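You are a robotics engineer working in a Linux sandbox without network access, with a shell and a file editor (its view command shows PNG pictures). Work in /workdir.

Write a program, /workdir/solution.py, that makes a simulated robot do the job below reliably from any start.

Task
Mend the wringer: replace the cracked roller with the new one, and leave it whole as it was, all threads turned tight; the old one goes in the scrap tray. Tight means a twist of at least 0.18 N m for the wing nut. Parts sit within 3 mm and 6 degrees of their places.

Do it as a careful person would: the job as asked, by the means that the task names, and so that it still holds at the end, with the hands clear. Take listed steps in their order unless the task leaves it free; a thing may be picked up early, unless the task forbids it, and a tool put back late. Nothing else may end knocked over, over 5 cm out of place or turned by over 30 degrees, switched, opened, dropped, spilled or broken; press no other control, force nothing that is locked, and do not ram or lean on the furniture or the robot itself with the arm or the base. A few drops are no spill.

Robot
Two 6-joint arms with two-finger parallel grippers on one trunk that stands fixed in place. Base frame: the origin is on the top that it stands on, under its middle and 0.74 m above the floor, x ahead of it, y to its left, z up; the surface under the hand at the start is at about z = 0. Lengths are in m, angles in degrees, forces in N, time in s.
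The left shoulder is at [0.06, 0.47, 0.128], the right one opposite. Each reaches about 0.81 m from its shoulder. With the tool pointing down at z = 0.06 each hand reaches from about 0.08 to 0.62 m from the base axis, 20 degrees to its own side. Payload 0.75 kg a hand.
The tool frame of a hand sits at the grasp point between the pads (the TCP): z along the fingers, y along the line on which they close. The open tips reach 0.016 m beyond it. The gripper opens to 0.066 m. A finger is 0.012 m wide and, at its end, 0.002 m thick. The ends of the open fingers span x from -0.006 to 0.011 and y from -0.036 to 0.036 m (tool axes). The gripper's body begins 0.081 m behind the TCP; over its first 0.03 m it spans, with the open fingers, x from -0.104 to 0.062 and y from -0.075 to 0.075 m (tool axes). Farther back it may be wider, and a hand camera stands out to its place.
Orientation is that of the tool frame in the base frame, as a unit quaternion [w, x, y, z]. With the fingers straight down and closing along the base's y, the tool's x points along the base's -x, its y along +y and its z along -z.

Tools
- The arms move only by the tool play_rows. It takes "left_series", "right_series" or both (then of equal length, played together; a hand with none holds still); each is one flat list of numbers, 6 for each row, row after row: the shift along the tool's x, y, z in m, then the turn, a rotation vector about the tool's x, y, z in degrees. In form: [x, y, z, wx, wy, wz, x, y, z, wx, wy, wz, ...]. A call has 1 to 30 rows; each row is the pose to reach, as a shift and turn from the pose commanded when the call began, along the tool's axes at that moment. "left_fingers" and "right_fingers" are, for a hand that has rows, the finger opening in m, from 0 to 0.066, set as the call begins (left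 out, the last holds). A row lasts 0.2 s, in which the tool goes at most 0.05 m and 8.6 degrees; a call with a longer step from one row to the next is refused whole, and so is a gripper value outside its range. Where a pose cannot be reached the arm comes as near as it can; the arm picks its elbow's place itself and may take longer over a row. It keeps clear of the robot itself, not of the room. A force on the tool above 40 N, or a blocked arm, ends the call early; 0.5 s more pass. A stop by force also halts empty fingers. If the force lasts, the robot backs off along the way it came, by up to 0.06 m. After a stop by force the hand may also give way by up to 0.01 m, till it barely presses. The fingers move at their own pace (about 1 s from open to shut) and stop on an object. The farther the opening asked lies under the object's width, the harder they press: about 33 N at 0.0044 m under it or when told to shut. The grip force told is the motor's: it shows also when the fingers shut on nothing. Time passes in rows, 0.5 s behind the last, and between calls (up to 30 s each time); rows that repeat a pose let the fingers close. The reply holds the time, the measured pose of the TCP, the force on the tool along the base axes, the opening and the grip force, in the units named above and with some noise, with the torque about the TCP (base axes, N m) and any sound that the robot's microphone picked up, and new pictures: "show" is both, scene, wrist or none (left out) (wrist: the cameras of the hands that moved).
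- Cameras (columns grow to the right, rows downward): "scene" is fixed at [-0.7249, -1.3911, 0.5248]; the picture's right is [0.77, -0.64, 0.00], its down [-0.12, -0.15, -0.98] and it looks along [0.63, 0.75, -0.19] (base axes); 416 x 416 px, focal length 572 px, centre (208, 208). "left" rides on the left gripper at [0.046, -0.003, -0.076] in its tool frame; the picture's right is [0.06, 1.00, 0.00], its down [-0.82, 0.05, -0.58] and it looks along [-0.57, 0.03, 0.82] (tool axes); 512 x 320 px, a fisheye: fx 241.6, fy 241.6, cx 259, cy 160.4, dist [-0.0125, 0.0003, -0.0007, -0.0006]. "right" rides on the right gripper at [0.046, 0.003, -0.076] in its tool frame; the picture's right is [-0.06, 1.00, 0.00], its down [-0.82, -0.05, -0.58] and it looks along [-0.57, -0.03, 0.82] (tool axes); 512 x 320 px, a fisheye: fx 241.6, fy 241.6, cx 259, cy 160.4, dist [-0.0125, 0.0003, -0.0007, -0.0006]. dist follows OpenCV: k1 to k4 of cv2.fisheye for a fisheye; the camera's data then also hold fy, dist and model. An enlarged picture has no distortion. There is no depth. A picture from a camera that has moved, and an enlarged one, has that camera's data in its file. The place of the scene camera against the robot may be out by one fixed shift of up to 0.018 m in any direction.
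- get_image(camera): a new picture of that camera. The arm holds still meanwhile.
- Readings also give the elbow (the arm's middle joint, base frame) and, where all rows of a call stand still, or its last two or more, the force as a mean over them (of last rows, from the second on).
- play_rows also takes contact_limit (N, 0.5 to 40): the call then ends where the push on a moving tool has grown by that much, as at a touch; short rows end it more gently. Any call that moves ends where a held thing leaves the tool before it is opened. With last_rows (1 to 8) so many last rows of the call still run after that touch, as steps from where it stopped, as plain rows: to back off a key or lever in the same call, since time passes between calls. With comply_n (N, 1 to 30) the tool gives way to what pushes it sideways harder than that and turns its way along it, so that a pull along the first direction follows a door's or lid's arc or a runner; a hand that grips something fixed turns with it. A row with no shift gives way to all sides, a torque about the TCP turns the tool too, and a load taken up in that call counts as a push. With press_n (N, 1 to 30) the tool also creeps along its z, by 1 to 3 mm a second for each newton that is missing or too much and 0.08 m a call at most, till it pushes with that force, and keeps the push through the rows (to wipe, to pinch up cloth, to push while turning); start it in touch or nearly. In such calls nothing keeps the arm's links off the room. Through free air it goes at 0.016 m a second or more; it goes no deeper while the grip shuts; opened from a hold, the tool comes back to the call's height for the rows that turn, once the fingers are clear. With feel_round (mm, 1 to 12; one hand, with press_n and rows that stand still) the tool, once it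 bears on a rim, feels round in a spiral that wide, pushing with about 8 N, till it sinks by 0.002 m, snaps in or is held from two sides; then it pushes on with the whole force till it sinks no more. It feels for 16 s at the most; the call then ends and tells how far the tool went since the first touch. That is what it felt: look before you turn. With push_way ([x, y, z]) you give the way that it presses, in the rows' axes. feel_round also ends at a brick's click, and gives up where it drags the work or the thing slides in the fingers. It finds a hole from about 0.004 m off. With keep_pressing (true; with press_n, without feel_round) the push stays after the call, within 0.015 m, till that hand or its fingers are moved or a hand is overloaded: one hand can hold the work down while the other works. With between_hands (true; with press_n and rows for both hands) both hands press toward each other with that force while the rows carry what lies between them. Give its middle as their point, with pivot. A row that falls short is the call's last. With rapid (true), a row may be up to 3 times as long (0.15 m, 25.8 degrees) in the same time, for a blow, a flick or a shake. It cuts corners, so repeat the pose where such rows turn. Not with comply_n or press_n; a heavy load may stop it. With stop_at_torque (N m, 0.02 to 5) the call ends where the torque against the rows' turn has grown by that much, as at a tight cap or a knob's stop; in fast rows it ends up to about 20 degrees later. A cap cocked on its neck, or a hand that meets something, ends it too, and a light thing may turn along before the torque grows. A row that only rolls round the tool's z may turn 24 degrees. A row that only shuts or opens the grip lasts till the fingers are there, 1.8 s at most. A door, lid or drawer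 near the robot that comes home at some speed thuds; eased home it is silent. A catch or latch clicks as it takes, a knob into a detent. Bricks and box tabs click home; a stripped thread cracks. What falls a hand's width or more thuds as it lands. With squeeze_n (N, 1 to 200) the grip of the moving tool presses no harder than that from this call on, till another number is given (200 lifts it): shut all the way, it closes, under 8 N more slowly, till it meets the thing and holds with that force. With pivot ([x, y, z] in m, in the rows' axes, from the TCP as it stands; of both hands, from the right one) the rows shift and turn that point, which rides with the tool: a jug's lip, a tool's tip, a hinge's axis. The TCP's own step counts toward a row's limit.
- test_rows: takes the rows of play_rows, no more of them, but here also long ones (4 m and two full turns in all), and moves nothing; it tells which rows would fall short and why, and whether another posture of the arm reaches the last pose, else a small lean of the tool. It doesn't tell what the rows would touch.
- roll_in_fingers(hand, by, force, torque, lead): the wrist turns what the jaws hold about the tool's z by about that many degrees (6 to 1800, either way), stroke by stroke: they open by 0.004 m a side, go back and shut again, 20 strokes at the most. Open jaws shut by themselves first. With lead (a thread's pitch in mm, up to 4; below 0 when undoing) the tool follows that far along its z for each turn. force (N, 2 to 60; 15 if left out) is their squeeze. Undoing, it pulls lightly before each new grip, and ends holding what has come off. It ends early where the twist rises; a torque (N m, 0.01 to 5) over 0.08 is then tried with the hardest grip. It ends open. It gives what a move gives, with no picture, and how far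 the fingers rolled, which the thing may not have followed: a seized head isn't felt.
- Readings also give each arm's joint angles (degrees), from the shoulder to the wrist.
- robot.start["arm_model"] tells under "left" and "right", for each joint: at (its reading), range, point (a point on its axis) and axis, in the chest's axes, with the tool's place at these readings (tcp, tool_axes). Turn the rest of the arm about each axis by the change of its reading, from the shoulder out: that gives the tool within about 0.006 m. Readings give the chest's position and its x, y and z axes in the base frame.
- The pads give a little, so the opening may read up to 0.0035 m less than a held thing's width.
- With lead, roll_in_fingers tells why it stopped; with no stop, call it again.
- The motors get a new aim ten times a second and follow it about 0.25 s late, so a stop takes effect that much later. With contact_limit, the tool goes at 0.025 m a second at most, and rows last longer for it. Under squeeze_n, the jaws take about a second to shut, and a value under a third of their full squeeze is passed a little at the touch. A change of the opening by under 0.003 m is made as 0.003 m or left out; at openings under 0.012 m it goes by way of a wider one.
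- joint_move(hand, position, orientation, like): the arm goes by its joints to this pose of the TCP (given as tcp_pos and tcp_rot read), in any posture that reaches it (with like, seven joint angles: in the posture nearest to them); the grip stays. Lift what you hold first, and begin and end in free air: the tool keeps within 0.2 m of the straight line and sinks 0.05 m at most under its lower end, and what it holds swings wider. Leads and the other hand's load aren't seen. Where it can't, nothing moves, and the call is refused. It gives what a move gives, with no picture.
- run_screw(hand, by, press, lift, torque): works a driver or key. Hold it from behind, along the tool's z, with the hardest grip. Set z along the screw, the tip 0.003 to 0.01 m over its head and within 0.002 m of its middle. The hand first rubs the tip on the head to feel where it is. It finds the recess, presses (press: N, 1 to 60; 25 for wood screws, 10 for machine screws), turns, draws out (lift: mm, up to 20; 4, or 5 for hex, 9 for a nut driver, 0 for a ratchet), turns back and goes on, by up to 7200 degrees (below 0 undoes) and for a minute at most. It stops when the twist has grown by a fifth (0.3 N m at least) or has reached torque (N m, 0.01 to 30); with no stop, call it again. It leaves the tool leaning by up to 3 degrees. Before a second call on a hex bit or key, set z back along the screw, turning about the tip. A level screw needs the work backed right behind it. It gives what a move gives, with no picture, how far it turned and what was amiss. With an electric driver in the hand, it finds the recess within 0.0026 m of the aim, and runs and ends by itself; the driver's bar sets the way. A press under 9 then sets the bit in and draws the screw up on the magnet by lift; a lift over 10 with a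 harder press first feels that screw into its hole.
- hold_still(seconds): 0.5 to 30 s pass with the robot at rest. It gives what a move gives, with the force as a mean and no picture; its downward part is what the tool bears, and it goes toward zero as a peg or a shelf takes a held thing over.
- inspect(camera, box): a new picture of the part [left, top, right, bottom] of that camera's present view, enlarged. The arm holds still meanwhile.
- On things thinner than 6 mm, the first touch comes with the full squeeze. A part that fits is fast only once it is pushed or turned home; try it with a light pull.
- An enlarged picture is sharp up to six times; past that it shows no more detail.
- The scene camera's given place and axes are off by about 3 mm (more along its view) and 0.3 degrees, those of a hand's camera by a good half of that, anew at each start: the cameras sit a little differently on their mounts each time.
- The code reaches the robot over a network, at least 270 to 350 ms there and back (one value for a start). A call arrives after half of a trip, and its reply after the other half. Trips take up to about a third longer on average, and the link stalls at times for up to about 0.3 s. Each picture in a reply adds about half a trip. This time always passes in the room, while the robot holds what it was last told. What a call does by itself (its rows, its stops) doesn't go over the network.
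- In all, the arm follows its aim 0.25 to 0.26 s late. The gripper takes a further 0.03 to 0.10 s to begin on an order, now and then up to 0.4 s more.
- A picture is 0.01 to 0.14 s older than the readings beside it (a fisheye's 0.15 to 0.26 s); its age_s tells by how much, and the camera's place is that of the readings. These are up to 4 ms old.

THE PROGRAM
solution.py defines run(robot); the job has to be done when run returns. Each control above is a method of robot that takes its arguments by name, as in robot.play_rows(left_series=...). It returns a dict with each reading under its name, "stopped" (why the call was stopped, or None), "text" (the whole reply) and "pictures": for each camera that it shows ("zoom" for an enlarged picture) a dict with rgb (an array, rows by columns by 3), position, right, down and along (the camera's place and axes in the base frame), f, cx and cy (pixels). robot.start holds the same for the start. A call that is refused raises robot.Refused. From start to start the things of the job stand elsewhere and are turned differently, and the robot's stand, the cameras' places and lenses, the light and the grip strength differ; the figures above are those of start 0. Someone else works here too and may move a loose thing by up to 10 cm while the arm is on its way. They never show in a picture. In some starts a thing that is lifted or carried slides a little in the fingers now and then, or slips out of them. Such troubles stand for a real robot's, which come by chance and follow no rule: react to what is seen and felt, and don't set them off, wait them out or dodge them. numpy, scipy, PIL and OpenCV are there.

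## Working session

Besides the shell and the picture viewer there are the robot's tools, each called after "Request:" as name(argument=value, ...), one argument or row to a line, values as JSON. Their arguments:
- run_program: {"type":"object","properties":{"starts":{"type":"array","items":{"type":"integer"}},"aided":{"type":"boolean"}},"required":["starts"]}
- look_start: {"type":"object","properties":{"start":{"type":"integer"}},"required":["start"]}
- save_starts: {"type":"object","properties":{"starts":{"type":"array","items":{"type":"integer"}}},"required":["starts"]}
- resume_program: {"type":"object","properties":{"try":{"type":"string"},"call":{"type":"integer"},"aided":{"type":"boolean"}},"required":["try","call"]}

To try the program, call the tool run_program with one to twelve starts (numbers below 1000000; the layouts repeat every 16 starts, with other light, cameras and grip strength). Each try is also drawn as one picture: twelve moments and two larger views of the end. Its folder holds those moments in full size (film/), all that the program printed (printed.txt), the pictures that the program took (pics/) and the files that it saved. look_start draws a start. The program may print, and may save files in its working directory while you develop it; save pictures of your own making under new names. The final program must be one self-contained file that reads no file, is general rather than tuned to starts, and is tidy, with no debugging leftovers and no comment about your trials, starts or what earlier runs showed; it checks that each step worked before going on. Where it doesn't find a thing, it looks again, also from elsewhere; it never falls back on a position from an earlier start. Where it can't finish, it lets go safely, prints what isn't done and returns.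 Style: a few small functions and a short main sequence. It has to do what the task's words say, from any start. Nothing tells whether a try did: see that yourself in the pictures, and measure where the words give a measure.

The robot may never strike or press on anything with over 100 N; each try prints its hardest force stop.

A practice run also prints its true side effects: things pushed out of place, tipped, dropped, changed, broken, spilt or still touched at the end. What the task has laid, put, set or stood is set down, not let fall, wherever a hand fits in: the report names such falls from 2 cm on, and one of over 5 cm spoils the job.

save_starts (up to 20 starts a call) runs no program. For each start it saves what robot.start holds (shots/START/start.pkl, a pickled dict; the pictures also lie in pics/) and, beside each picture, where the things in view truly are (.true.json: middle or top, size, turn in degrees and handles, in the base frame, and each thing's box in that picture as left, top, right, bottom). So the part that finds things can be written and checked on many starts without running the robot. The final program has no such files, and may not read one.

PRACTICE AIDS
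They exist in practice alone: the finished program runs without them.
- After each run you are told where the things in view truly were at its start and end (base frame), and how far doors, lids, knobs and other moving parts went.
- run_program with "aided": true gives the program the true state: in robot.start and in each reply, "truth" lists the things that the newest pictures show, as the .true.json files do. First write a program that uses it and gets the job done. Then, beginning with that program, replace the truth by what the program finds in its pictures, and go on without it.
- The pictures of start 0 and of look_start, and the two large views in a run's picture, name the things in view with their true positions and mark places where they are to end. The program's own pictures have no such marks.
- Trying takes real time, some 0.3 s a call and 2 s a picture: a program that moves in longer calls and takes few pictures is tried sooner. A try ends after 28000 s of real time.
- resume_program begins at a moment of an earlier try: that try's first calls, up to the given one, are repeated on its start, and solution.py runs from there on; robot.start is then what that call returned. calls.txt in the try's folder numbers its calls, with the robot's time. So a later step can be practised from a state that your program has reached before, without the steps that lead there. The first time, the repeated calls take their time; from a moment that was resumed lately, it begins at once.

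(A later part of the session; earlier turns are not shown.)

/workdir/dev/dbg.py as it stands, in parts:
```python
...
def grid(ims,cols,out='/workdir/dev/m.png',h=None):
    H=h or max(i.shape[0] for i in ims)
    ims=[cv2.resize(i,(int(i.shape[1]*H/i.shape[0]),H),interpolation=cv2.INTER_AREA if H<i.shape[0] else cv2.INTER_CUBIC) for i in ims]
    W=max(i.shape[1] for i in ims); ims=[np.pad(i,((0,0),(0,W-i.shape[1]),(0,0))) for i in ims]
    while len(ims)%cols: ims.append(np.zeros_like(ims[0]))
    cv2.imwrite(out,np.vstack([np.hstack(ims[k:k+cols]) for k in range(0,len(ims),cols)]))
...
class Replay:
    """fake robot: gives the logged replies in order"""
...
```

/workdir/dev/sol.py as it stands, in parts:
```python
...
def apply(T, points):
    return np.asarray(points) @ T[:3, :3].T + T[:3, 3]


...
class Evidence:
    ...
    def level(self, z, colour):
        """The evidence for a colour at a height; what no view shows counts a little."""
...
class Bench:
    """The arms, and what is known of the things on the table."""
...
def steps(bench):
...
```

Request:
run_program(
  starts=[16,18,19,23,25,30,31,8,13,17,21,24],
  aided=true,
)

```text
start 16: the program ran to its end; ended at 1556 s after 794 calls; force stops 0; side effects: none; picture: runs/023_start16/film.png
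truly, at the start (base frame, m): new roller middle [0.311, 0.174, 0.028], turned 35.0 degrees; pressure bar middle [0.31, -0.06, 0.165], turned -90.0 degrees; sprung bearing middle [0.31, 0.071, 0.13], turned -90.0 degrees; sprung bearing middle [0.31, -0.192, 0.13], turned -90.0 degrees; wing nut middle [0.31, 0.1, 0.184], turned -90.0 degrees; wing nut middle [0.31, -0.22, 0.184], turned -90.0 degrees; cracked roller middle [0.31, -0.06, 0.102], turned -90.0 degrees; scrap top [0.36, -0.39, 0.004], turned -90.0 degrees; wringer handwheel middle [0.31, -0.09, 0.057], turned to 0.0 degrees (shut 0.0, open 360.0); roller cradle middle [0.379, 0.241, 0.021], turned 1.0 degrees; wringer leaflet middle [0.587, -0.032, 0.133], turned -95.0 degrees; scrap tray middle [0.36, -0.39, 0.015], turned -90.0 degrees
truly, at the end (base frame, m): new roller middle [0.31, -0.062, 0.102], turned 90.0 degrees; pressure bar middle [0.309, -0.061, 0.165], turned -90.0 degrees; sprung bearing middle [0.31, 0.072, 0.13], turned -89.0 degrees; sprung bearing middle [0.31, -0.191, 0.13], turned -89.0 degrees; wing nut middle [0.31, 0.1, 0.184], turned -136.0 degrees; wing nut middle [0.31, -0.22, 0.184], turned -45.0 degrees; cracked roller middle [0.36, -0.389, 0.027], turned -180.0 degrees; scrap top [0.361, -0.389, 0.004], turned -90.0 degrees; scrap tray middle [0.361, -0.389, 0.015], turned -90.0 degrees; roller cradle middle [0.379, 0.241, 0.021], turned 1.0 degrees; wringer handwheel middle [0.31, -0.09, 0.057], turned to 0.0 degrees (shut 0.0, open 360.0)
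truly, parts that move: wringer handwheel turns from 0 (shut) to 360 (open) degrees: 0 at the start, 0 to 0 on the way, 0 at the end
reached step 14 calls 794 real 1496 s cpu 81
the right bearing did not go home @ 477

start 18: the program ran to its end; ended at 88 s after 40 calls; force stops 0; side effects: none; picture: runs/023_start18/film.png
truly, at the start (base frame, m): new roller middle [0.285, 0.117, 0.028], turned -135.0 degrees; pressure bar middle [0.31, -0.11, 0.165], turned -90.0 degrees; sprung bearing middle [0.31, 0.021, 0.13], turned -90.0 degrees; sprung bearing middle [0.31, -0.242, 0.13], turned -90.0 degrees; wing nut middle [0.31, 0.05, 0.184], turned -90.0 degrees; wing nut middle [0.31, -0.27, 0.184], turned -90.0 degrees; cracked roller middle [0.31, -0.11, 0.102], turned -90.0 degrees; scrap top [0.36, -0.44, 0.004], turned -90.0 degrees; wringer handwheel middle [0.31, -0.14, 0.057], turned to 0.0 degrees (shut 0.0, open 360.0); wringer leaflet middle [0.535, -0.097, 0.133], turned -84.0 degrees; roller cradle middle [0.317, 0.201, 0.021], turned 6.0 degrees; scrap tray middle [0.36, -0.44, 0.015], turned -90.0 degrees
truly, at the end (base frame, m): new roller middle [0.285, 0.117, 0.028], turned -135.0 degrees; pressure bar middle [0.31, -0.11, 0.165], turned -90.0 degrees; sprung bearing middle [0.31, 0.021, 0.13], turned -90.0 degrees; sprung bearing middle [0.31, -0.242, 0.13], turned -90.0 degrees; wing nut middle [0.31, 0.05, 0.184], turned -90.0 degrees; wing nut middle [0.31, -0.27, 0.184], turned -90.0 degrees; cracked roller middle [0.31, -0.11, 0.102], turned -90.0 degrees; scrap top [0.36, -0.44, 0.004], turned -90.0 degrees; scrap tray middle [0.36, -0.44, 0.015], turned -90.0 degrees; wringer handwheel middle [0.31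, -0.14, 0.057], turned to 0.0 degrees (shut 0.0, open 360.0); roller cradle middle [0.317, 0.201, 0.021], turned 6.0 degrees; wringer leaflet middle [0.535, -0.097, 0.133], turned -84.0 degrees
truly, parts that move: wringer handwheel turns from 0 (shut) to 360 (open) degrees: 0 at the start, 0 to 0 on the way, 0 at the end
reached step 0 calls 40 real 165 s cpu 31
Traceback (most recent call last): | sol.Trouble: there is no room for the pressure bar

start 19: the program ran to its end; ended at 88 s after 40 calls; force stops 0; side effects: none; picture: runs/023_start19/film.png
truly, at the start (base frame, m): new roller middle [0.259, 0.102, 0.023], turned -157.0 degrees; pressure bar middle [0.31, -0.11, 0.165], turned -90.0 degrees; sprung bearing middle [0.31, 0.021, 0.13], turned -90.0 degrees; sprung bearing middle [0.31, -0.242, 0.13], turned -90.0 degrees; wing nut middle [0.31, 0.05, 0.184], turned -90.0 degrees; wing nut middle [0.31, -0.27, 0.184], turned -90.0 degrees; cracked roller middle [0.31, -0.11, 0.102], turned -90.0 degrees; scrap top [0.36, -0.44, 0.004], turned -90.0 degrees; wringer handwheel middle [0.31, -0.14, 0.057], turned to 0.0 degrees (shut 0.0, open 360.0); wringer leaflet middle [0.583, -0.108, 0.133], turned -88.0 degrees; roller cradle middle [0.291, 0.218, 0.021], turned 21.0 degrees; scrap tray middle [0.36, -0.44, 0.015], turned -90.0 degrees
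truly, at the end (base frame, m): new roller middle [0.259, 0.102, 0.023], turned -157.0 degrees; pressure bar middle [0.31, -0.11, 0.165], turned -90.0 degrees; sprung bearing middle [0.31, 0.021, 0.13], turned -90.0 degrees; sprung bearing middle [0.31, -0.242, 0.13], turned -90.0 degrees; wing nut middle [0.31, 0.05, 0.184], turned -90.0 degrees; wing nut middle [0.31, -0.27, 0.184], turned -90.0 degrees; cracked roller middle [0.31, -0.11, 0.102], turned -90.0 degrees; scrap top [0.36, -0.44, 0.004], turned -90.0 degrees; scrap tray middle [0.36, -0.44, 0.015], turned -90.0 degrees; roller cradle middle [0.291, 0.218, 0.021], turned 21.0 degrees; wringer handwheel middle [0.31, -0.14, 0.057], turned to 0.0 degrees (shut 0.0, open 360.0)
truly, parts that move: wringer handwheel turns from 0 (shut) to 360 (open) degrees: 0 at the start, 0 to 0 on the way, 0 at the end
reached step 0 calls 40 real 174 s cpu 32
Traceback (most recent call last): | sol.Trouble: there is no room for the pressure bar

start 23: the program ran to its end; ended at 1610 s after 800 calls; force stops 0; side effects: none; picture: runs/023_start23/film.png
truly, at the start (base frame, m): new roller middle [0.154, 0.143, 0.023], turned 25.0 degrees; pressure bar middle [0.31, -0.06, 0.165], turned -90.0 degrees; sprung bearing middle [0.31, 0.071, 0.13], turned -90.0 degrees; sprung bearing middle [0.31, -0.192, 0.13], turned -90.0 degrees; wing nut middle [0.31, 0.1, 0.184], turned -90.0 degrees; wing nut middle [0.31, -0.22, 0.184], turned -90.0 degrees; cracked roller middle [0.31, -0.06, 0.102], turned -90.0 degrees; scrap top [0.36, -0.39, 0.004], turned -90.0 degrees; wringer handwheel middle [0.31, -0.09, 0.057], turned to 0.0 degrees (shut 0.0, open 360.0); roller cradle middle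 [0.295, 0.236, 0.021], turned -14.0 degrees; wringer leaflet middle [0.59, -0.028, 0.133], turned -95.0 degrees; scrap tray middle [0.36, -0.39, 0.015], turned -90.0 degrees
truly, at the end (base frame, m): new roller middle [0.31, -0.059, 0.102], turned -90.0 degrees; pressure bar middle [0.31, -0.059, 0.165], turned -90.0 degrees; sprung bearing middle [0.31, 0.071, 0.13], turned -90.0 degrees; sprung bearing middle [0.31, -0.192, 0.13], turned -90.0 degrees; wing nut middle [0.31, 0.1, 0.184], turned 44.0 degrees; wing nut middle [0.31, -0.22, 0.184], turned -49.0 degrees; cracked roller middle [0.361, -0.389, 0.027], turned -180.0 degrees; scrap top [0.361, -0.389, 0.004], turned -90.0 degrees; scrap tray middle [0.361, -0.389, 0.015], turned -90.0 degrees; roller cradle middle [0.295, 0.236, 0.021], turned -14.0 degrees; wringer handwheel middle [0.31, -0.09, 0.057], turned to 0.0 degrees (shut 0.0, open 360.0)
truly, parts that move: wringer handwheel turns from 0 (shut) to 360 (open) degrees: 0 at the start, 0 to 0 on the way, 0 at the end
reached step 14 calls 800 real 1530 s cpu 81
the left wing nut cannot be made out in the hand @ 521 | the left wing nut did not go home @ 535 | the right wing nut did not go home @ 675

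start 25: the program ran to its end; ended at 1737 s after 857 calls; force stops 0; side effects: none; picture: runs/023_start25/film.png
truly, at the start (base frame, m): new roller middle [0.232, 0.054, 0.023], turned 86.0 degrees; pressure bar middle [0.31, -0.06, 0.165], turned -90.0 degrees; sprung bearing middle [0.31, 0.071, 0.13], turned -90.0 degrees; sprung bearing middle [0.31, -0.192, 0.13], turned -90.0 degrees; wing nut middle [0.31, 0.1, 0.184], turned -90.0 degrees; wing nut middle [0.31, -0.22, 0.184], turned -90.0 degrees; cracked roller middle [0.31, -0.06, 0.102], turned -90.0 degrees; scrap top [0.36, -0.39, 0.004], turned -90.0 degrees; wringer handwheel middle [0.31, -0.09, 0.057], turned to 0.0 degrees (shut 0.0, open 360.0); wringer leaflet middle [0.509, -0.089, 0.133], turned -92.0 degrees; roller cradle middle [0.35, 0.24, 0.021], turned 0.0 degrees; scrap tray middle [0.36, -0.39, 0.015], turned -90.0 degrees
truly, at the end (base frame, m): new roller middle [0.31, -0.059, 0.102], turned 90.0 degrees; pressure bar middle [0.309, -0.06, 0.165], turned -90.0 degrees; sprung bearing middle [0.31, 0.072, 0.13], turned -91.0 degrees; sprung bearing middle [0.31, -0.192, 0.13], turned -90.0 degrees; wing nut middle [0.31, 0.1, 0.184], turned 38.0 degrees; wing nut middle [0.31, -0.22, 0.184], turned -48.0 degrees; cracked roller middle [0.363, -0.389, 0.027], turned -180.0 degrees; scrap top [0.36, -0.39, 0.004], turned -90.0 degrees; scrap tray middle [0.36, -0.39, 0.015], turned -90.0 degrees; roller cradle middle [0.35, 0.24, 0.021], turned 0.0 degrees; wringer handwheel middle [0.31, -0.09, 0.057], turned to 0.0 degrees (shut 0.0, open 360.0); wringer leaflet middle [0.509, -0.089, 0.133], turned -92.0 degrees
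truly, parts that move: wringer handwheel turns from 0 (shut) to 360 (open) degrees: 0 at the start, 0 to 0 on the way, 0 at the end
reached step 14 calls 857 real 1647 s cpu 93
the new roller did not go home @ 378 | the new roller did not go home @ 394 | the new roller did not go home @ 411 | the thread did not take the left wing nut @ 592 | the right wing nut did not go home @ 726 | the right wing nut did not go home @ 738

start 30: the program ran to its end; ended at 1258 s after 594 calls; force stops 0; side effects: wr bar is still touched; picture: runs/023_start30/film.png
truly, at the start (base frame, m): new roller middle [0.2, 0.159, 0.027], turned -141.0 degrees; pressure bar middle [0.31, -0.01, 0.165], turned -90.0 degrees; sprung bearing middle [0.31, 0.121, 0.13], turned -90.0 degrees; sprung bearing middle [0.31, -0.142, 0.13], turned -90.0 degrees; wing nut middle [0.31, 0.15, 0.184], turned -90.0 degrees; wing nut middle [0.31, -0.17, 0.184], turned -90.0 degrees; cracked roller middle [0.31, -0.01, 0.102], turned -90.0 degrees; scrap top [0.36, -0.34, 0.004], turned -90.0 degrees; wringer handwheel middle [0.31, -0.04, 0.057], turned to 0.0 degrees (shut 0.0, open 360.0); roller cradle middle [0.249, 0.254, 0.021], turned 5.0 degrees; wringer leaflet middle [0.565, -0.018, 0.133], turned -103.0 degrees; scrap tray middle [0.36, -0.34, 0.015], turned -90.0 degrees
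truly, at the end (base frame, m): new roller middle [0.31, -0.011, 0.102], turned -90.0 degrees; pressure bar middle [0.31, -0.077, 0.205], turned 90.0 degrees; sprung bearing middle [0.31, 0.121, 0.13], turned -90.0 degrees; sprung bearing middle [0.31, -0.141, 0.13], turned -90.0 degrees; wing nut middle [0.249, 0.348, 0.011], turned -89.0 degrees; wing nut middle [0.152, -0.251, 0.011], turned -90.0 degrees; cracked roller middle [0.363, -0.338, 0.027], turned 0.0 degrees; wringer handwheel middle [0.31, -0.04, 0.057], turned to 0.0 degrees (shut 0.0, open 360.0); roller cradle middle [0.249, 0.254, 0.021], turned 5.0 degrees; wringer leaflet middle [0.565, -0.018, 0.133], turned -103.0 degrees; scrap tray middle [0.362, -0.339, 0.015], turned -90.0 degrees
truly, parts that move: wringer handwheel turns from 0 (shut) to 360 (open) degrees: 0 at the start, 0 to 0 on the way, 0 at the end
reached step 10 calls 594 real 1283 s cpu 102
the pressure bar cannot be made out in the hand @ 588 | the right hand has nowhere to put the pressure bar @ 588 | the pressure bar cannot be made out in the hand @ 590 | the pressure bar cannot be made out in the hand @ 592 | the pressure bar cannot be made out in the hand @ 594 | the right hand has nowhere to put the pressure bar @ 594 | Traceback (most recent call last): | sol.Trouble: the pressure bar could not be moved

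start 31: the program ran to its end; ended at 1650 s after 825 calls; force stops 0; side effects: none; picture: runs/023_start31/film.png
truly, at the start (base frame, m): new roller middle [0.137, 0.283, 0.031], turned 33.0 degrees; pressure bar middle [0.26, 0.09, 0.165], turned -90.0 degrees; sprung bearing middle [0.26, -0.042, 0.13], turned -90.0 degrees; wing nut middle [0.26, 0.25, 0.184], turned -90.0 degrees; wing nut middle [0.26, -0.07, 0.184], turned -90.0 degrees; cracked roller middle [0.26, 0.09, 0.102], turned -90.0 degrees; scrap top [0.31, -0.24, 0.004], turned -90.0 degrees; roller cradle middle [0.199, 0.312, 0.021], turned 2.0 degrees; wringer handwheel middle [0.26, 0.06, 0.057], turned to 0.0 degrees (shut 0.0, open 360.0); wringer leaflet middle [0.482, 0.083, 0.133], turned -91.0 degrees; scrap tray middle [0.31, -0.24, 0.015], turned -90.0 degrees
truly, at the end (base frame, m): new roller middle [0.26, 0.089, 0.102], turned -90.0 degrees; pressure bar middle [0.261, 0.09, 0.165], turned -90.0 degrees; sprung bearing middle [0.26, 0.222, 0.13], turned -90.0 degrees; sprung bearing middle [0.26, -0.042, 0.13], turned -90.0 degrees; wing nut middle [0.26, 0.25, 0.184], turned 52.0 degrees; wing nut middle [0.26, -0.07, 0.184], turned 154.0 degrees; cracked roller middle [0.31, -0.238, 0.027], turned -180.0 degrees; scrap top [0.31, -0.24, 0.004], turned -90.0 degrees; roller cradle middle [0.198, 0.312, 0.021], turned 2.0 degrees; scrap tray middle [0.31, -0.24, 0.015], turned -90.0 degrees; wringer handwheel middle [0.26, 0.06, 0.057], turned to 0.0 degrees (shut 0.0, open 360.0); wringer leaflet middle [0.482, 0.083, 0.133], turned -91.0 degrees
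truly, parts that move: wringer handwheel turns from 0 (shut) to 360 (open) degrees: 0 at the start, 0 to 0 on the way, 0 at the end
reached step 14 calls 825 real 1578 s cpu 84
the right bearing did not go home @ 455 | the left wing nut did not go home @ 535 | the left wing nut did not go home @ 550 | the left wing nut did not go home @ 560

start 8: the program ran to its end; ended at 1560 s after 780 calls; force stops 0; side effects: none; picture: runs/023_start8/film.png
truly, at the start (base frame, m): new roller middle [0.224, 0.183, 0.031], turned -129.0 degrees; pressure bar middle [0.31, -0.06, 0.165], turned -90.0 degrees; sprung bearing middle [0.31, 0.071, 0.13], turned -90.0 degrees; sprung bearing middle [0.31, -0.192, 0.13], turned -90.0 degrees; wing nut middle [0.31, 0.1, 0.184], turned -90.0 degrees; wing nut middle [0.31, -0.22, 0.184], turned -90.0 degrees; cracked roller middle [0.31, -0.06, 0.102], turned -90.0 degrees; scrap top [0.36, -0.39, 0.004], turned -90.0 degrees; wringer handwheel middle [0.31, -0.09, 0.057], turned to 0.0 degrees (shut 0.0, open 360.0); roller cradle middle [0.263, 0.212, 0.021], turned -5.0 degrees; scrap tray middle [0.36, -0.39, 0.015], turned -90.0 degrees; wringer leaflet middle [0.576, -0.046, 0.133], turned -96.0 degrees
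truly, at the end (base frame, m): new roller middle [0.31, -0.06, 0.102], turned -90.0 degrees; pressure bar middle [0.311, -0.061, 0.165], turned -90.0 degrees; sprung bearing middle [0.31, 0.071, 0.13], turned -90.0 degrees; sprung bearing middle [0.31, -0.191, 0.13], turned -90.0 degrees; wing nut middle [0.31, 0.1, 0.184], turned -140.0 degrees; wing nut middle [0.31, -0.22, 0.184], turned -42.0 degrees; cracked roller middle [0.361, -0.39, 0.027], turned -180.0 degrees; scrap top [0.36, -0.39, 0.004], turned -90.0 degrees; scrap tray middle [0.36, -0.39, 0.015], turned -90.0 degrees; roller cradle middle [0.263, 0.213, 0.021], turned -5.0 degrees; wringer handwheel middle [0.31, -0.09, 0.057], turned to 0.0 degrees (shut 0.0, open 360.0)
truly, parts that move: wringer handwheel turns from 0 (shut) to 360 (open) degrees: 0 at the start, 0 to 0 on the way, 0 at the end
reached step 14 calls 780 real 1471 s cpu 77
the right bearing did not go home @ 457

start 13: the program ran to its end; ended at 1666 s after 846 calls; force stops 0; side effects: none; picture: runs/023_start13/film.png
truly, at the start (base frame, m): new roller middle [0.268, 0.16, 0.023], turned 4.0 degrees; pressure bar middle [0.31, -0.06, 0.165], turned -90.0 degrees; sprung bearing middle [0.31, 0.071, 0.13], turned -90.0 degrees; sprung bearing middle [0.31, -0.192, 0.13], turned -90.0 degrees; wing nut middle [0.31, 0.1, 0.184], turned -90.0 degrees; wing nut middle [0.31, -0.22, 0.184], turned -90.0 degrees; cracked roller middle [0.31, -0.06, 0.102], turned -90.0 degrees; scrap top [0.36, -0.39, 0.004], turned -90.0 degrees; wringer handwheel middle [0.31, -0.09, 0.057], turned to 0.0 degrees (shut 0.0, open 360.0); wringer leaflet middle [0.528, -0.101, 0.133], turned -95.0 degrees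; roller cradle middle [0.336, 0.234, 0.021], turned -7.0 degrees; scrap tray middle [0.36, -0.39, 0.015], turned -90.0 degrees
truly, at the end (base frame, m): new roller middle [0.31, -0.06, 0.102], turned -90.0 degrees; pressure bar middle [0.309, -0.059, 0.165], turned -90.0 degrees; sprung bearing middle [0.311, 0.072, 0.13], turned -90.0 degrees; sprung bearing middle [0.31, -0.191, 0.13], turned -88.0 degrees; wing nut middle [0.31, 0.1, 0.184], turned 45.0 degrees; wing nut middle [0.31, -0.22, 0.184], turned 131.0 degrees; cracked roller middle [0.362, -0.389, 0.027], turned -180.0 degrees; scrap top [0.36, -0.39, 0.004], turned -90.0 degrees; scrap tray middle [0.36, -0.39, 0.015], turned -90.0 degrees; roller cradle middle [0.336, 0.234, 0.021], turned -7.0 degrees; wringer handwheel middle [0.31, -0.09, 0.057], turned to 0.0 degrees (shut 0.0, open 360.0); wringer leaflet middle [0.528, -0.101, 0.133], turned -95.0 degrees
truly, parts that move: wringer handwheel turns from 0 (shut) to 360 (open) degrees: 0 at the start, 0 to 0 on the way, 0 at the end
reached step 14 calls 846 real 1583 s cpu 80
the left bearing did not go home @ 431 | the right bearing did not go home @ 479 | the right bearing did not go home @ 494 | the left wing nut did not go home @ 571 | the right wing nut did not go home @ 711 | the right wing nut did not go home @ 725

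start 17: the program ran to its end; ended at 35 s after 14 calls; force stops 0; side effects: none; picture: runs/023_start17/film.png
truly, at the start (base frame, m): new roller middle [0.244, 0.158, 0.023], turned -180.0 degrees; pressure bar middle [0.31, -0.06, 0.165], turned -90.0 degrees; sprung bearing middle [0.31, 0.071, 0.13], turned -90.0 degrees; sprung bearing middle [0.31, -0.192, 0.13], turned -90.0 degrees; wing nut middle [0.31, 0.1, 0.184], turned -90.0 degrees; wing nut middle [0.31, -0.22, 0.184], turned -90.0 degrees; cracked roller middle [0.31, -0.06, 0.102], turned -90.0 degrees; scrap top [0.36, -0.39, 0.004], turned -90.0 degrees; wringer handwheel middle [0.31, -0.09, 0.057], turned to 0.0 degrees (shut 0.0, open 360.0); wringer leaflet middle [0.573, -0.055, 0.133], turned -93.0 degrees; scrap tray middle [0.36, -0.39, 0.015], turned -90.0 degrees; roller cradle middle [0.35, 0.24, 0.021], turned 0.0 degrees
truly, at the end (base frame, m): new roller middle [0.244, 0.158, 0.023], turned -180.0 degrees; pressure bar middle [0.31, -0.06, 0.165], turned -90.0 degrees; sprung bearing middle [0.31, 0.071, 0.13], turned -90.0 degrees; sprung bearing middle [0.31, -0.192, 0.13], turned -90.0 degrees; wing nut middle [0.31, 0.1, 0.184], turned -90.0 degrees; wing nut middle [0.31, -0.22, 0.184], turned -90.0 degrees; cracked roller middle [0.31, -0.06, 0.102], turned -90.0 degrees; scrap top [0.36, -0.39, 0.004], turned -90.0 degrees; wringer handwheel middle [0.31, -0.09, 0.057], turned to 0.0 degrees (shut 0.0, open 360.0); roller cradle middle [0.35, 0.24, 0.021], turned 0.0 degrees; scrap tray middle [0.36, -0.39, 0.015], turned -90.0 degrees; wringer leaflet middle [0.573, -0.055, 0.133], turned -93.0 degrees
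truly, parts that move: wringer handwheel turns from 0 (shut) to 360 (open) degrees: 0 at the start, 0 to 0 on the way, 0 at the end
reached step 0 calls 14 real 40 s cpu 8
Traceback (most recent call last): | sol.Trouble: the left camera does not make out the wringer

start 21: the program ran to its end; ended at 1560 s after 799 calls; force stops 0; side effects: none; picture: runs/023_start21/film.png
truly, at the start (base frame, m): new roller middle [0.396, 0.15, 0.028], turned -86.0 degrees; pressure bar middle [0.31, -0.06, 0.165], turned -90.0 degrees; sprung bearing middle [0.31, 0.071, 0.13], turned -90.0 degrees; sprung bearing middle [0.31, -0.192, 0.13], turned -90.0 degrees; wing nut middle [0.31, 0.1, 0.184], turned -90.0 degrees; wing nut middle [0.31, -0.22, 0.184], turned -90.0 degrees; cracked roller middle [0.31, -0.06, 0.102], turned -90.0 degrees; scrap top [0.36, -0.39, 0.004], turned -90.0 degrees; wringer handwheel middle [0.31, -0.09, 0.057], turned to 0.0 degrees (shut 0.0, open 360.0); wringer leaflet middle [0.53, -0.088, 0.133], turned -85.0 degrees; scrap tray middle [0.36, -0.39, 0.015], turned -90.0 degrees; roller cradle middle [0.35, 0.24, 0.021], turned 0.0 degrees
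truly, at the end (base frame, m): new roller middle [0.31, -0.06, 0.102], turned -90.0 degrees; pressure bar middle [0.309, -0.059, 0.165], turned -90.0 degrees; sprung bearing middle [0.31, 0.072, 0.13], turned -91.0 degrees; sprung bearing middle [0.31, -0.191, 0.13], turned -90.0 degrees; wing nut middle [0.31, 0.1, 0.184], turned -135.0 degrees; wing nut middle [0.31, -0.22, 0.184], turned 135.0 degrees; cracked roller middle [0.362, -0.389, 0.027], turned 180.0 degrees; scrap top [0.361, -0.389, 0.004], turned -90.0 degrees; scrap tray middle [0.361, -0.389, 0.015], turned -90.0 degrees; roller cradle middle [0.35, 0.24, 0.021], turned 0.0 degrees; wringer handwheel middle [0.31, -0.09, 0.057], turned to 0.0 degrees (shut 0.0, open 360.0); wringer leaflet middle [0.53, -0.088, 0.133], turned -85.0 degrees
truly, parts that move: wringer handwheel turns from 0 (shut) to 360 (open) degrees: 0 at the start, 0 to 0 on the way, 0 at the end
reached step 14 calls 799 real 1496 s cpu 81
the left bearing did not go home @ 425 | the right bearing did not go home @ 473

start 24: the program ran to its end; ended at 286 s after 137 calls; force stops 0; side effects: wr nut0 is still touched; picture: runs/023_start24/film.png
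truly, at the start (base frame, m): new roller middle [0.224, 0.183, 0.031], turned -129.0 degrees; pressure bar middle [0.31, -0.06, 0.165], turned -90.0 degrees; sprung bearing middle [0.31, 0.071, 0.13], turned -90.0 degrees; sprung bearing middle [0.31, -0.192, 0.13], turned -90.0 degrees; wing nut middle [0.31, 0.1, 0.184], turned -90.0 degrees; wing nut middle [0.31, -0.22, 0.184], turned -90.0 degrees; cracked roller middle [0.31, -0.06, 0.102], turned -90.0 degrees; scrap top [0.36, -0.39, 0.004], turned -90.0 degrees; wringer handwheel middle [0.31, -0.09, 0.057], turned to 0.0 degrees (shut 0.0, open 360.0); wringer leaflet middle [0.576, -0.046, 0.133], turned -96.0 degrees; roller cradle middle [0.263, 0.212, 0.021], turned -5.0 degrees; scrap tray middle [0.36, -0.39, 0.015], turned -90.0 degrees
truly, at the end (base frame, m): new roller middle [0.224, 0.183, 0.031], turned -129.0 degrees; pressure bar middle [0.31, -0.06, 0.165], turned -90.0 degrees; sprung bearing middle [0.31, 0.071, 0.13], turned -90.0 degrees; sprung bearing middle [0.31, -0.192, 0.13], turned -90.0 degrees; wing nut middle [0.31, 0.099, 0.204], turned 86.0 degrees; wing nut middle [0.31, -0.22, 0.184], turned -90.0 degrees; cracked roller middle [0.31, -0.06, 0.102], turned -90.0 degrees; scrap top [0.36, -0.39, 0.004], turned -90.0 degrees; roller cradle middle [0.263, 0.212, 0.021], turned -5.0 degrees; wringer handwheel middle [0.31, -0.09, 0.057], turned to 0.0 degrees (shut 0.0, open 360.0); scrap tray middle [0.36, -0.39, 0.015], turned -90.0 degrees; wringer leaflet middle [0.576, -0.046, 0.133], turned -96.0 degrees
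truly, parts that move: wringer handwheel turns from 0 (shut) to 360 (open) degrees: 0 at the start, 0 to 0 on the way, 0 at the end
reached step 1 calls 137 real 337 s cpu 42
the left hand has nowhere to put the left wing nut @ 137 | the left hand has nowhere to put the left wing nut @ 137 | the left hand has nowhere to put the left wing nut @ 137 | the left hand has nowhere to put the left wing nut @ 137 | the left hand has nowhere to put the left wing nut @ 137 | the left hand has nowhere to put the left wing nut @ 137 | Traceback (most recent call last): | sol.Trouble: the left wing nut could not be moved
```

```bash
cd /workdir && echo == 17 && cat runs/023_start17/detail.txt | cut -c1-170 | head -20; echo == 24; grep -v "stroke\|take \|cal " runs/023_start24/detail.txt | cut -c1-170 | sed -n 1,400p | grep -v "try\|!!\|nowhere" | tail -32; echo == 30;  awk '/## 10/,0' runs/023_start30/detail.txt | cut -c1-170 | head -42
```

```text
== 17
## 0 finding the things
wringer left [272. -60.   0.] -19.999999999999996 [314.32 -58.24  -1.33] 0.81 479
   cal left 4 [-4.15 -2.16 -2.83  0.04 -7.09  0.2 ] 0.22 499
   cal left 4 [-3.61 32.57  2.44 -7.09  8.25 -1.  ] 0.41 555
   cal left 4 [ 8.27 -5.59 -6.44  1.9  -5.74  0.56] 0.21 588
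   cal left 4 [ -9.48  -7.35 -36.37  -3.65   7.47  -0.  ] 0.26 469
   cal left 4 [-25.35   0.36  -1.38  -0.21   3.94  -0.  ] 0.45 592
Traceback (most recent call last):
  File "/workdir/dev/dbg.py", line 79, in drive
    print('##',k,name); action(b,*args); k+=1; checkpoint(robot,str(k),b)
                        ~~~~~~^^^^^^^^^
  File "/workdir/dev/sol.py", line 1409, in get_ready
    calibrate(bench, arm)
    ~~~~~~~~~^^^^^^^^^^^^
  File "/workdir/dev/sol.py", line 1399, in calibrate
    raise Trouble(f'the {arm.name} camera does not make out the wringer')
sol.Trouble: the left camera does not make out the wringer
== 24
## 1 taking off the left wing nut
   travel left 14 [[-54.0, 445.0, 302.0], [0.0, 159.0, 222.0]]
   fit left wing nut [-0.11 -0.34 -0.01  0.01 -0.01  0.23] 0.73 77
   fit left wing nut [ 0.23 -0.19 -0.03 -0.   -0.01 -1.01] 0.68 119 0.68 0.38 0.43 0.26
   fit left wing nut [ 0.2   0.02 -0.02 -0.01  0.   -0.19] 0.68 117 0.68 0.37 0.42 0.22
   fit left wing nut [ 0.09  0.14 -0.04 -0.01 -0.01  0.21] 0.75 96
   fit left wing nut [-0.01 -0.06 -0.03  0.   -0.02  0.96] 0.65 94 0.65 0.34 0.36 0.22
   fit left wing nut [ 0.02  0.17 -0.02 -0.   -0.04  0.41] 0.66 119 0.66 0.36 0.40 0.22
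   fit left wing nut [-0.03 -0.04 -0.03 -0.02 -0.02 -0.07] 0.63 117 0.63 0.34 0.35 0.22
   fit left wing nut [ 0.09 -0.16 -0.02 -0.01 -0.01 -0.05] 0.71 118
   fit left wing nut [ 0.04  0.11 -0.02 -0.01 -0.    0.11] 0.56 118 0.56 0.32 0.40 0.21
   fit left wing nut [-0.27  0.01 -0.01 -0.01 -0.03  1.38] 0.73 96
   pull 8 -0.0 [-2.1  4.6 -7.4]
   fit left wing nut [ 0.14  0.06 -0.02 -0.01 -0.04  0.25] 0.70 117
   pull 8 0.1 [-3.   6.5 -7.4]
   fit left wing nut [ 0.04  0.1  -0.03 -0.01  0.   -0.89] 0.71 121
   pull 8 0.2 [ -2.4   5.8 -11.8]
   fit left wing nut [ 0.16  0.2  -0.04 -0.01 -0.01  2.03] 0.66 95 0.66 0.40 0.46 0.22
   pull 8 6.6 [-1.9  3.4 -3.6]
   pull 14 12.3 [-1.3  3.6 -3. ]
Traceback (most recent call last):
  File "/workdir/dev/dbg.py", line 79, in drive
    print('##',k,name); action(b,*args); k+=1; checkpoint(robot,str(k),b)
                        ~~~~~~^^^^^^^^^
  File "/workdir/dev/sol.py", line 1337, in unscrew
    return put_aside(bench, nut)
  File "/workdir/dev/sol.py", line 1425, in put_aside
    bring(bench, part, parking)
    ~~~~~^^^^^^^^^^^^^^^^^^^^^^
  File "/workdir/dev/sol.py", line 1265, in bring
    raise Trouble(f'the {part.name} could not be moved')
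sol.Trouble: the left wing nut could not be moved
== 30
## 10 putting in the pressure bar
  plan pressure bar right shift 2 lean 10 [ -0.  -0. -89.]
   travel right 14 [[-1.0, -124.0, 210.0], [139.0, -441.0, 210.0]]
   cal right 2 [0. 0. 0. 0. 0. 0.] 0.00 0
   fit pressure bar [-0.   -0.13  0.31 -0.   -0.15 -0.18] 0.68 211 0.68 0.01 0.01 0.00
   shut pressure bar [-0.42 -0.58  0.63 -0.01  0.11  0.09] 33.300000000000004 [-2.1  0.9  0.2]
   cal right 2 [0. 0. 0. 0. 0. 0.] 0.00 0
   fit pressure bar [-0.    0.07  0.08 -0.04  0.09 -0.28] 0.69 305 0.69 0.69 0.69 0.70 0.69 0.69 0.69 0.49 0.69
   travel right 14 [[148.0, -441.0, 225.0], [-120.0, -150.0, 225.0], [0.0, 3.0, 225.0]]
   cal right 2 [0. 0. 0. 0. 0. 0.] 0.00 0
   fit pressure bar [-0.07  0.08 -0.2   0.49  0.03  0.08] 0.59 273 0.59 0.59 0.58 0.59 0.11 0.58 0.59 0.58 0.57
   travel left 14 [[-55.0, 397.0, 302.0], [-15.0, 215.0, 265.0]]
   cal left 1 [ 0.    0.12 -0.72  0.05 -0.14  0.01] 0.87 290
   fit pressure bar [ 0.77 -0.04 -0.04 -0.17  0.    0.03] 0.59 98 0.59 0.50 0.62 0.48 0.61
   cal left 1 [-0.15  0.08 -0.11 -0.   -0.04 -0.  ] 0.89 289
   fit pressure bar [-0.25  0.01 -0.19 -0.19  0.    0.06] 0.58 100 0.58 0.53 0.61 0.49 0.59
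   lower 27.6 [ 0.15 -0.05 -0.41] [ 1.7  1.6 -1.9]
   lower 20.7 [ 0.03  0.04 -1.22] [4.  8.8 2.5]
   lower 13.8 [-0.61 -0.57 -0.96] [-2.6 -4.2 -3.8]
   lower 6.9 [ 0.38 -0.68  1.4 ] [3.3 5.5 1.5]
   lower 0.0 [-1.16 -1.27 -0.32] [-2.4 -3.3 -4.1]
   lower -3.0 [0.66 0.12 1.82] [3.2 5.4 1.1]
   lower -5.0 [-0.06 -0.59  0.13] [3.9 6.6 1.3]
   lower -7.0 [-0.67 -0.89  0.07] [3.5 6.  0.3]
   lower -9.0 [ 0.54 -0.1   2.23] [ 1.4  3.4 -1.1]
   lower -11.0 [ 0.32 -1.    1.63] [0.1 2.  0.4]
   lower -14.0 [ 0.33 -1.4   4.79] [1.8 4.5 4.4]
   cal right 2 [ 0.17  0.47  0.33  0.25 -0.13  0.14] 0.41 87
   fit pressure bar [  0.17  -3.02   0.87 -13.7    0.07   0.24] 0.52 258 0.52 0.52 0.03 0.53 0.03 0.09 0.52 0.05 0.53
  set down pressure bar [  0.58  -4.24  -8.38 -12.95  -0.35   0.05]
  off by [  0.58  -4.24  -8.38 -12.95  -0.35   0.05]
the pressure bar did not go home
!! at call 536
   cal right 2 [0. 0. 0. 0. 0. 0.] 0.00 0
   fit pressure bar [ 0.07  0.18  0.21  0.44 -0.02 -0.02] 0.49 311 0.49 0.49 0.49 0.49 0.11 0.49 0.48 0.13 0.49
   cal left 1 [-0.29 -0.03  0.02  0.05 -0.03 -0.  ] 0.82 284
   fit pressure bar [-0.46 -0.01 -0.21 -0.16  0.    0.04] 0.60 97 0.60 0.52 0.60 0.49 0.61
   cal left 1 [-0.23  0.06 -0.08  0.01 -0.03 -0.  ] 0.82 286
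   fit pressure bar [ 0.6   0.07  0.07 -0.09  0.    0.07] 0.59 98 0.59 0.51 0.60 0.49 0.63
   lower 27.6 [ 0.82  0.74 -0.04] [ 1.1 -0.1 -1. ]
   lower 20.7 [0.24 0.55 1.36] [1.  1.6 0.2]
   lower 13.8 [-0.16  0.64  1.79] [-0.3  1.1 -1.5]
```

```bash
cd /workdir && awk '/## 10/,0' runs/023_start30/detail.txt | cut -c1-150 | sed -n 43,200p | grep -v "cal \|lower" | head -40; ls runs/023_start30/fit_05[23]* ; grep "plan\|set down\|shut" runs/023_start30/detail.txt | cut -c1-150 | head -30; cat dev/tr.py
```

```text
   fit pressure bar [ -0.11  -2.44   1.59 -13.3    0.11   0.04] 0.53 274 0.07 0.53 0.03 0.53 0.09 0.02 0.52 0.00 0.51
  set down pressure bar [  0.76  -1.45  -8.01 -12.89  -0.27  -0.16]
  off by [  0.76  -1.45  -8.01 -12.89  -0.27  -0.16]
the pressure bar did not go home
!! at call 562
   fit pressure bar [-0.17  0.12  0.1   0.35 -0.04 -0.18] 0.27 317 0.27 0.27 0.14 0.03 0.05 0.26 0.26 0.08 0.03
the pressure bar cannot be made out in the hand
!! at call 564
the right hand has nowhere to put the pressure bar
!! at call 564
   fit pressure bar [-0.06  0.03 -0.09  0.32 -0.04 -0.13] 0.26 317 0.26 0.27 0.18 0.03 0.05 0.26 0.26 0.11 0.03
the pressure bar cannot be made out in the hand
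!! at call 566
   fit pressure bar [-0.27  0.12  0.09  0.39  0.02 -0.05] 0.27 315 0.27 0.27 0.14 0.03 0.06 0.27 0.26 0.06 0.03
the pressure bar cannot be made out in the hand
!! at call 568
   fit pressure bar [-0.1   0.05 -0.1   0.43 -0.03 -0.13] 0.27 317 0.27 0.27 0.15 0.03 0.02 0.27 0.26 0.12 0.03
the pressure bar cannot be made out in the hand
!! at call 570
the right hand has nowhere to put the pressure bar
!! at call 570
   fit pressure bar [-0.04  0.18  0.16  0.49 -0.03 -0.11] 0.27 316 0.27 0.27 0.16 0.03 0.05 0.26 0.26 0.10 0.03
the pressure bar cannot be made out in the hand
!! at call 572
   fit pressure bar [-0.21  0.18  0.18  0.49  0.01 -0.06] 0.27 317 0.27 0.27 0.14 0.04 0.05 0.26 0.26 0.09 0.03
the pressure bar cannot be made out in the hand
!! at call 574
   fit pressure bar [ 0.04  0.16  0.12  0.47 -0.03 -0.05] 0.27 317 0.27 0.26 0.17 0.04 0.04 0.26 0.26 0.11 0.03
the pressure bar cannot be made out in the hand
!! at call 576
the right hand has nowhere to put the pressure bar
!! at call 576
   fit pressure bar [-0.45  0.23  0.34  0.41  0.04 -0.09] 0.26 318 0.26 0.26 0.14 0.04 0.05 0.25 0.25 0.08 0.03
the pressure bar cannot be made out in the hand
!! at call 578
   fit pressure bar [-0.31  0.09 -0.04  0.47 -0.01 -0.17] 0.26 316 0.26 0.27 0.16 0.04 0.04 0.25 0.25 0.11 0.03
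the pressure bar cannot be made out in the hand
!! at call 580
   fit pressure bar [ 0.07  0.14  0.14  0.37 -0.03 -0.05] 0.26 316 0.26 0.27 0.17 0.03 0.02 0.26 0.25 0.11 0.03
the pressure bar cannot be made out in the hand
runs/023_start30/fit_0520.jpg
runs/023_start30/fit_0535.jpg
runs/023_start30/fit_0538.jpg
  set down left wing nut [ 0.46 -1.13 -0.12 -0.45 -0.16 -0.21]
  set down right wing nut [ 1.54 -0.37  0.1   0.4  -0.17 -0.05]
  plan pressure bar right shift -2 lean 10 [0. 0. 0.]
   shut pressure bar [ 1.08  0.44 -0.69  0.29 -0.27 -0.05] 33.300000000000004 [1.6 3.5 1.9]
  plan left bearing left shift -2 lean -0 [0. 0. 0.]
   shut left bearing [ 0.68 -0.51 -0.17 -0.13 -0.05  0.09] 16.5 [ 1.3 -2.5  0.6]
  set down left bearing [ 1.56 -1.47  0.21 -0.17 -0.47 -0.24]
  plan right bearing right shift 2 lean 0 [0. 0. 0.]
   shut right bearing [-0.61 -0.75 -0.46 -0.08  0.03  0.01] 16.5 [-0.6 -0.6  0.1]
  set down right bearing [ 0.76  1.73 -0.13  0.71 -0.29 -0.43]
  plan cracked roller right shift 1 lean 0 [  0. -10.   0.]
   shut cracked roller [ 1.05 -0.54  1.86 -0.27 -0.1  -0.24] 45.199999999999996 [0.2 0.  0.5]
  set down cracked roller [ 1.12  0.13  2.68  0.12 -0.44 -0.13]
  plan new roller left shift 1 lean 0 [  0.  -0. -51.]
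   shut new roller [ 1.62 -0.88 -0.84 -0.09 -0.17 -0.16] 44.5 [ 0.1 -0.2 -0.3]
  set down new roller [-0.32 -0.82  1.58 -0.24 -0.4   0.03]
  plan left bearing left shift -2 lean -0 [-0. -0. -0.]
   shut left bearing [ 1.27 -0.94 -0.23 -0.11 -0.27 -0.12] 16.5 [-1.7  1.1  0. ]
  set down left bearing [ 0.58 -3.61 19.32 -1.41 -0.65 -0.12]
  set down left bearing [ 0.69 -2.49 19.08 -1.55 -1.07 -0.15]
  set down left bearing [ 0.54 -0.97  0.38 -0.31 -0.28 -0.06]
  plan right bearing right shift 2 lean 0 [ 0. -0. -1.]
   shut right bearing [ 0.11  0.54 -0.62 -0.12 -0.14 -0.14] 16.5 [-0.8 -0.2  0.3]
  set down right bearing [ 0.76  1.21  0.05  0.65 -0.4  -0.08]
  plan pressure bar right shift 2 lean 10 [ -0.  -0. -89.]
   shut pressure bar [-0.42 -0.58  0.63 -0.01  0.11  0.09] 33.300000000000004 [-2.1  0.9  0.2]
  set down pressure bar [  0.58  -4.24  -8.38 -12.95  -0.35   0.05]
  set down pressure bar [  0.76  -1.45  -8.01 -12.89  -0.27  -0.16]
"""tr.py RUN a b word: truth of things (world frame) in calls a..b"""
import sys,numpy as np
from rec import load
np.set_printoptions(precision=1,suppress=True,linewidth=200)
L=load(sys.argv[1],False); a,b=int(sys.argv[2]),int(sys.argv[3])
w=[t for e in L[:1] for t in e['r']['truth'] if t['name']=='wringer']
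o=np.array(w[0]['centre'])*(1,1,0) if w else np.zeros(3)
last=None
for e in L:
    if a<=e['n']<=b and e['r'].get('pictures'):
        s=' | '.join(f"{t['name']} {(np.array(t['centre'])-o)*1000} yaw {t['yaw']} tilt {t.get('tilt')}" for t in e['r'].get('truth',[]) if sys.argv[4] in t['name'])
        if s!=last: print(e['n'],e['kw'].get('camera'),s)
        last=s
```

```bash
cd /workdir && python3 dev/tr.py 023_start30 505 545 bar 2>&1 | cut -c1-170 | head -30
```

```text
508 right pressure bar [ 385. -451.   21.] yaw 1.0 tilt 0
511 right pressure bar [310. -81. 202.] yaw 90.0 tilt 1
516 left pressure bar [310. -81. 199.] yaw 90.0 tilt 1
520 left pressure bar [309. -81. 199.] yaw 90.0 tilt 1
535 right pressure bar [310. -80. 173.] yaw 90.0 tilt 13
538 right pressure bar [310. -81. 208.] yaw 90.0 tilt 0
542 left pressure bar [310. -77. 200.] yaw 90.0 tilt 0
```

```bash
cd /workdir && python3 dev/tr.py 023_start30 230 510 bar 2>&1 | cut -c1-170 | head -30; awk '/## 3/,/## 4/' runs/023_start30/detail.txt | cut -c1-150 | grep -v "cal " | head -50
```

```text
239 right pressure bar [310. -10. 165.] yaw -90.0 tilt 0
287 right pressure bar [311. -10. 205.] yaw -90.0 tilt 1
292 right pressure bar [ 384. -451.    8.] yaw 1.0 tilt 0
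508 right pressure bar [ 385. -451.   21.] yaw 1.0 tilt 0
## 3 taking out the pressure bar
  plan pressure bar right shift -2 lean 10 [0. 0. 0.]
   travel left 14 [[-61.0, 357.0, 61.0], [-52.0, 392.0, 301.0]]
   travel right 14 [[-158.0, -241.0, 180.0], [0.0, -10.0, 221.0]]
   shut pressure bar [ 1.08  0.44 -0.69  0.29 -0.27 -0.05] 33.300000000000004 [1.6 3.5 1.9]
   fit pressure bar [ 0.96 -0.39 -1.29 -0.35 -0.16 -0.26] 0.99 236
   travel right 14 [[0.0, -2.0, 225.0], [82.0, -461.0, 225.0]]
   STOP stopped in row 12 (right hand): the held thing left the tool; the commanded pose is now the measured one
the pressure bar has slipped out of the fingers
!! at call 290
   travel right 14 [[78.0, -458.0, 33.0], [76.0, -457.0, 200.0]]
   travel right 14 [[76.0, -454.0, 195.0], [76.0, -457.0, 200.0]]
     try [ 144.13 -441.05    8.  ] [0. 0. 1.] -90 0.71 38.2 [(126, 1.0), (166, 0.67)]
     try [ 112.13 -441.05    8.  ] [0. 0. 1.] -85 0.63 28.5 [(129, 1.0), (169, 0.71)]
     try [  84.13 -445.05    8.  ] [0. 0. 1.] 85 0.61 28.2 [(134, 1.0), (167, 0.75)]
     try [  84.13 -441.05    8.  ] [0. 0. 1.] -80 0.54 19.3 [(133, 1.0), (167, 0.75)]
     try [  40.13 -437.05    8.  ] [0. 0. 1.] 80 0.53 17.3 [(135, 1.0), (163, 0.71)]
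     try [ 148.13 -441.05    8.  ] [0. 0. 1.] -70 0.41 7.0 [(125, 1.0), (165, 0.66)]
   search pressure bar 38.244290828704834 [ 144.12 -441.24    8.79] [-0.  0.  1.] -89.2393757205414
== checkpoint 4 at call 294
## 4 taking out the left bearing
```

```bash
cd /workdir/dev && cat t25.py | head -40; cat > t30.py <<'EOF'
from dbg import *
import sys,io,contextlib,pickle
def rerun(run,steps_upto=1):
    r=Replay(run); b=Bench(r); f=io.StringIO()
    with contextlib.redirect_stdout(f):
        try:
            for name,action,*args in steps(b)[:steps_upto]: action(b,*args)
        except Trouble as e: err=e
    return b
def baremap(b,s=2):
    lv=b.bare.level(0,'table'); im=cv2.resize((np.clip(lv,0,1)*255).astype(np.uint8),None,fx=s,fy=s,interpolation=cv2.INTER_NEAREST); im=np.dstack([im]*3)
    im[cv2.resize(lv,None,fx=s,fy=s,interpolation=cv2.INTER_NEAREST)<=.35]//=np.array([1,2,2],np.uint8)
    def px(P): return np.c_[(P[:,1]-b.bare.ys[0])/4*s,(P[:,0]-b.bare.xs[0])/4*s].astype(np.int32)
    for t in b.things:
        for so in t.solids: cv2.polylines(im,[cv2.convexHull(px(apply(t.T,so.points)))],True,(0,0,255),1)
    return im[::-1,::-1].copy()
if __name__=='__main__':
    ims=[]
    for run in sys.argv[1:]:
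        b=rerun(run); ims.append(baremap(b)); b.arms[0].robot_start=b.arms[0].robot.start
        for a in b.arms: a.robot=None
        b.bare.maps=[]; pickle.dump(b,open(f'/tmp/b_{run}.pkl','wb'))
    grid(ims,2)
EOF
rm -f m.png; python3 t30.py 023_start18 023_start19 023_start24 023_start30
```

```text
"""offline: search on the glance views after a slip"""
import sys,pickle,time
from dbg import *
import importlib.util
def fresh(run,k):
    """bench with new classes, state from an old checkpoint"""
    rb=Rec.__new__(Rec); rb.r=None; o=restore(rb,run,str(k)); rp=Replay('/workdir/runs/'+run); return convert(o,rp),rp,rb.n
def views_at(b,L,ns):
    class F:
        def __getattr__(s,k): return lambda **kw: s.r
    f=F(); out=[]
    for e in L:
        if 'left_tcp_pos' in e['r']:
            for a in b.arms: a.reply=e['r']; a.robot=f
        if e['n'] in ns and e['name'] in('get_image','inspect'):
            a=b.arms[e['kw']['camera']=='right']; f.r=e['r']
            out.append(b.look(a) if e['name']=='get_image' else a.look(e['kw']['box']))
    return out
if __name__=='__main__':
    ims=[]
    for run,k,n,get,c in (('021_start23',5,323,lambda b:b.bearings[1],(122,-221)),('021_start25',2,250,lambda b:b.nuts[1],(-8,-258)),('021_start30',11,548,lambda b:b.nuts[0],(-58,356))):
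        b,rp,_=fresh(run,k); p=get(b); ns=[e['n'] for e in rp.L if e['n']>n and e['name']=='get_image'][:2]
        V=views_at(b,rp.L,ns); t=time.time(); b.search(p,V,(),c,(280,280)); print(run,time.time()-t,p.T[:3,2])
        for v in V:
            u=(v.project(p.T[:3,3])*4).astype(int); im=np.pad(draw(v,[p],b.others(p),4),((200,200),(200,200),(0,0))); ims.append(im[u[1]+60:u[1]+340,u[0]+60:u[0]+340])
    grid(ims,6,h=210)
```

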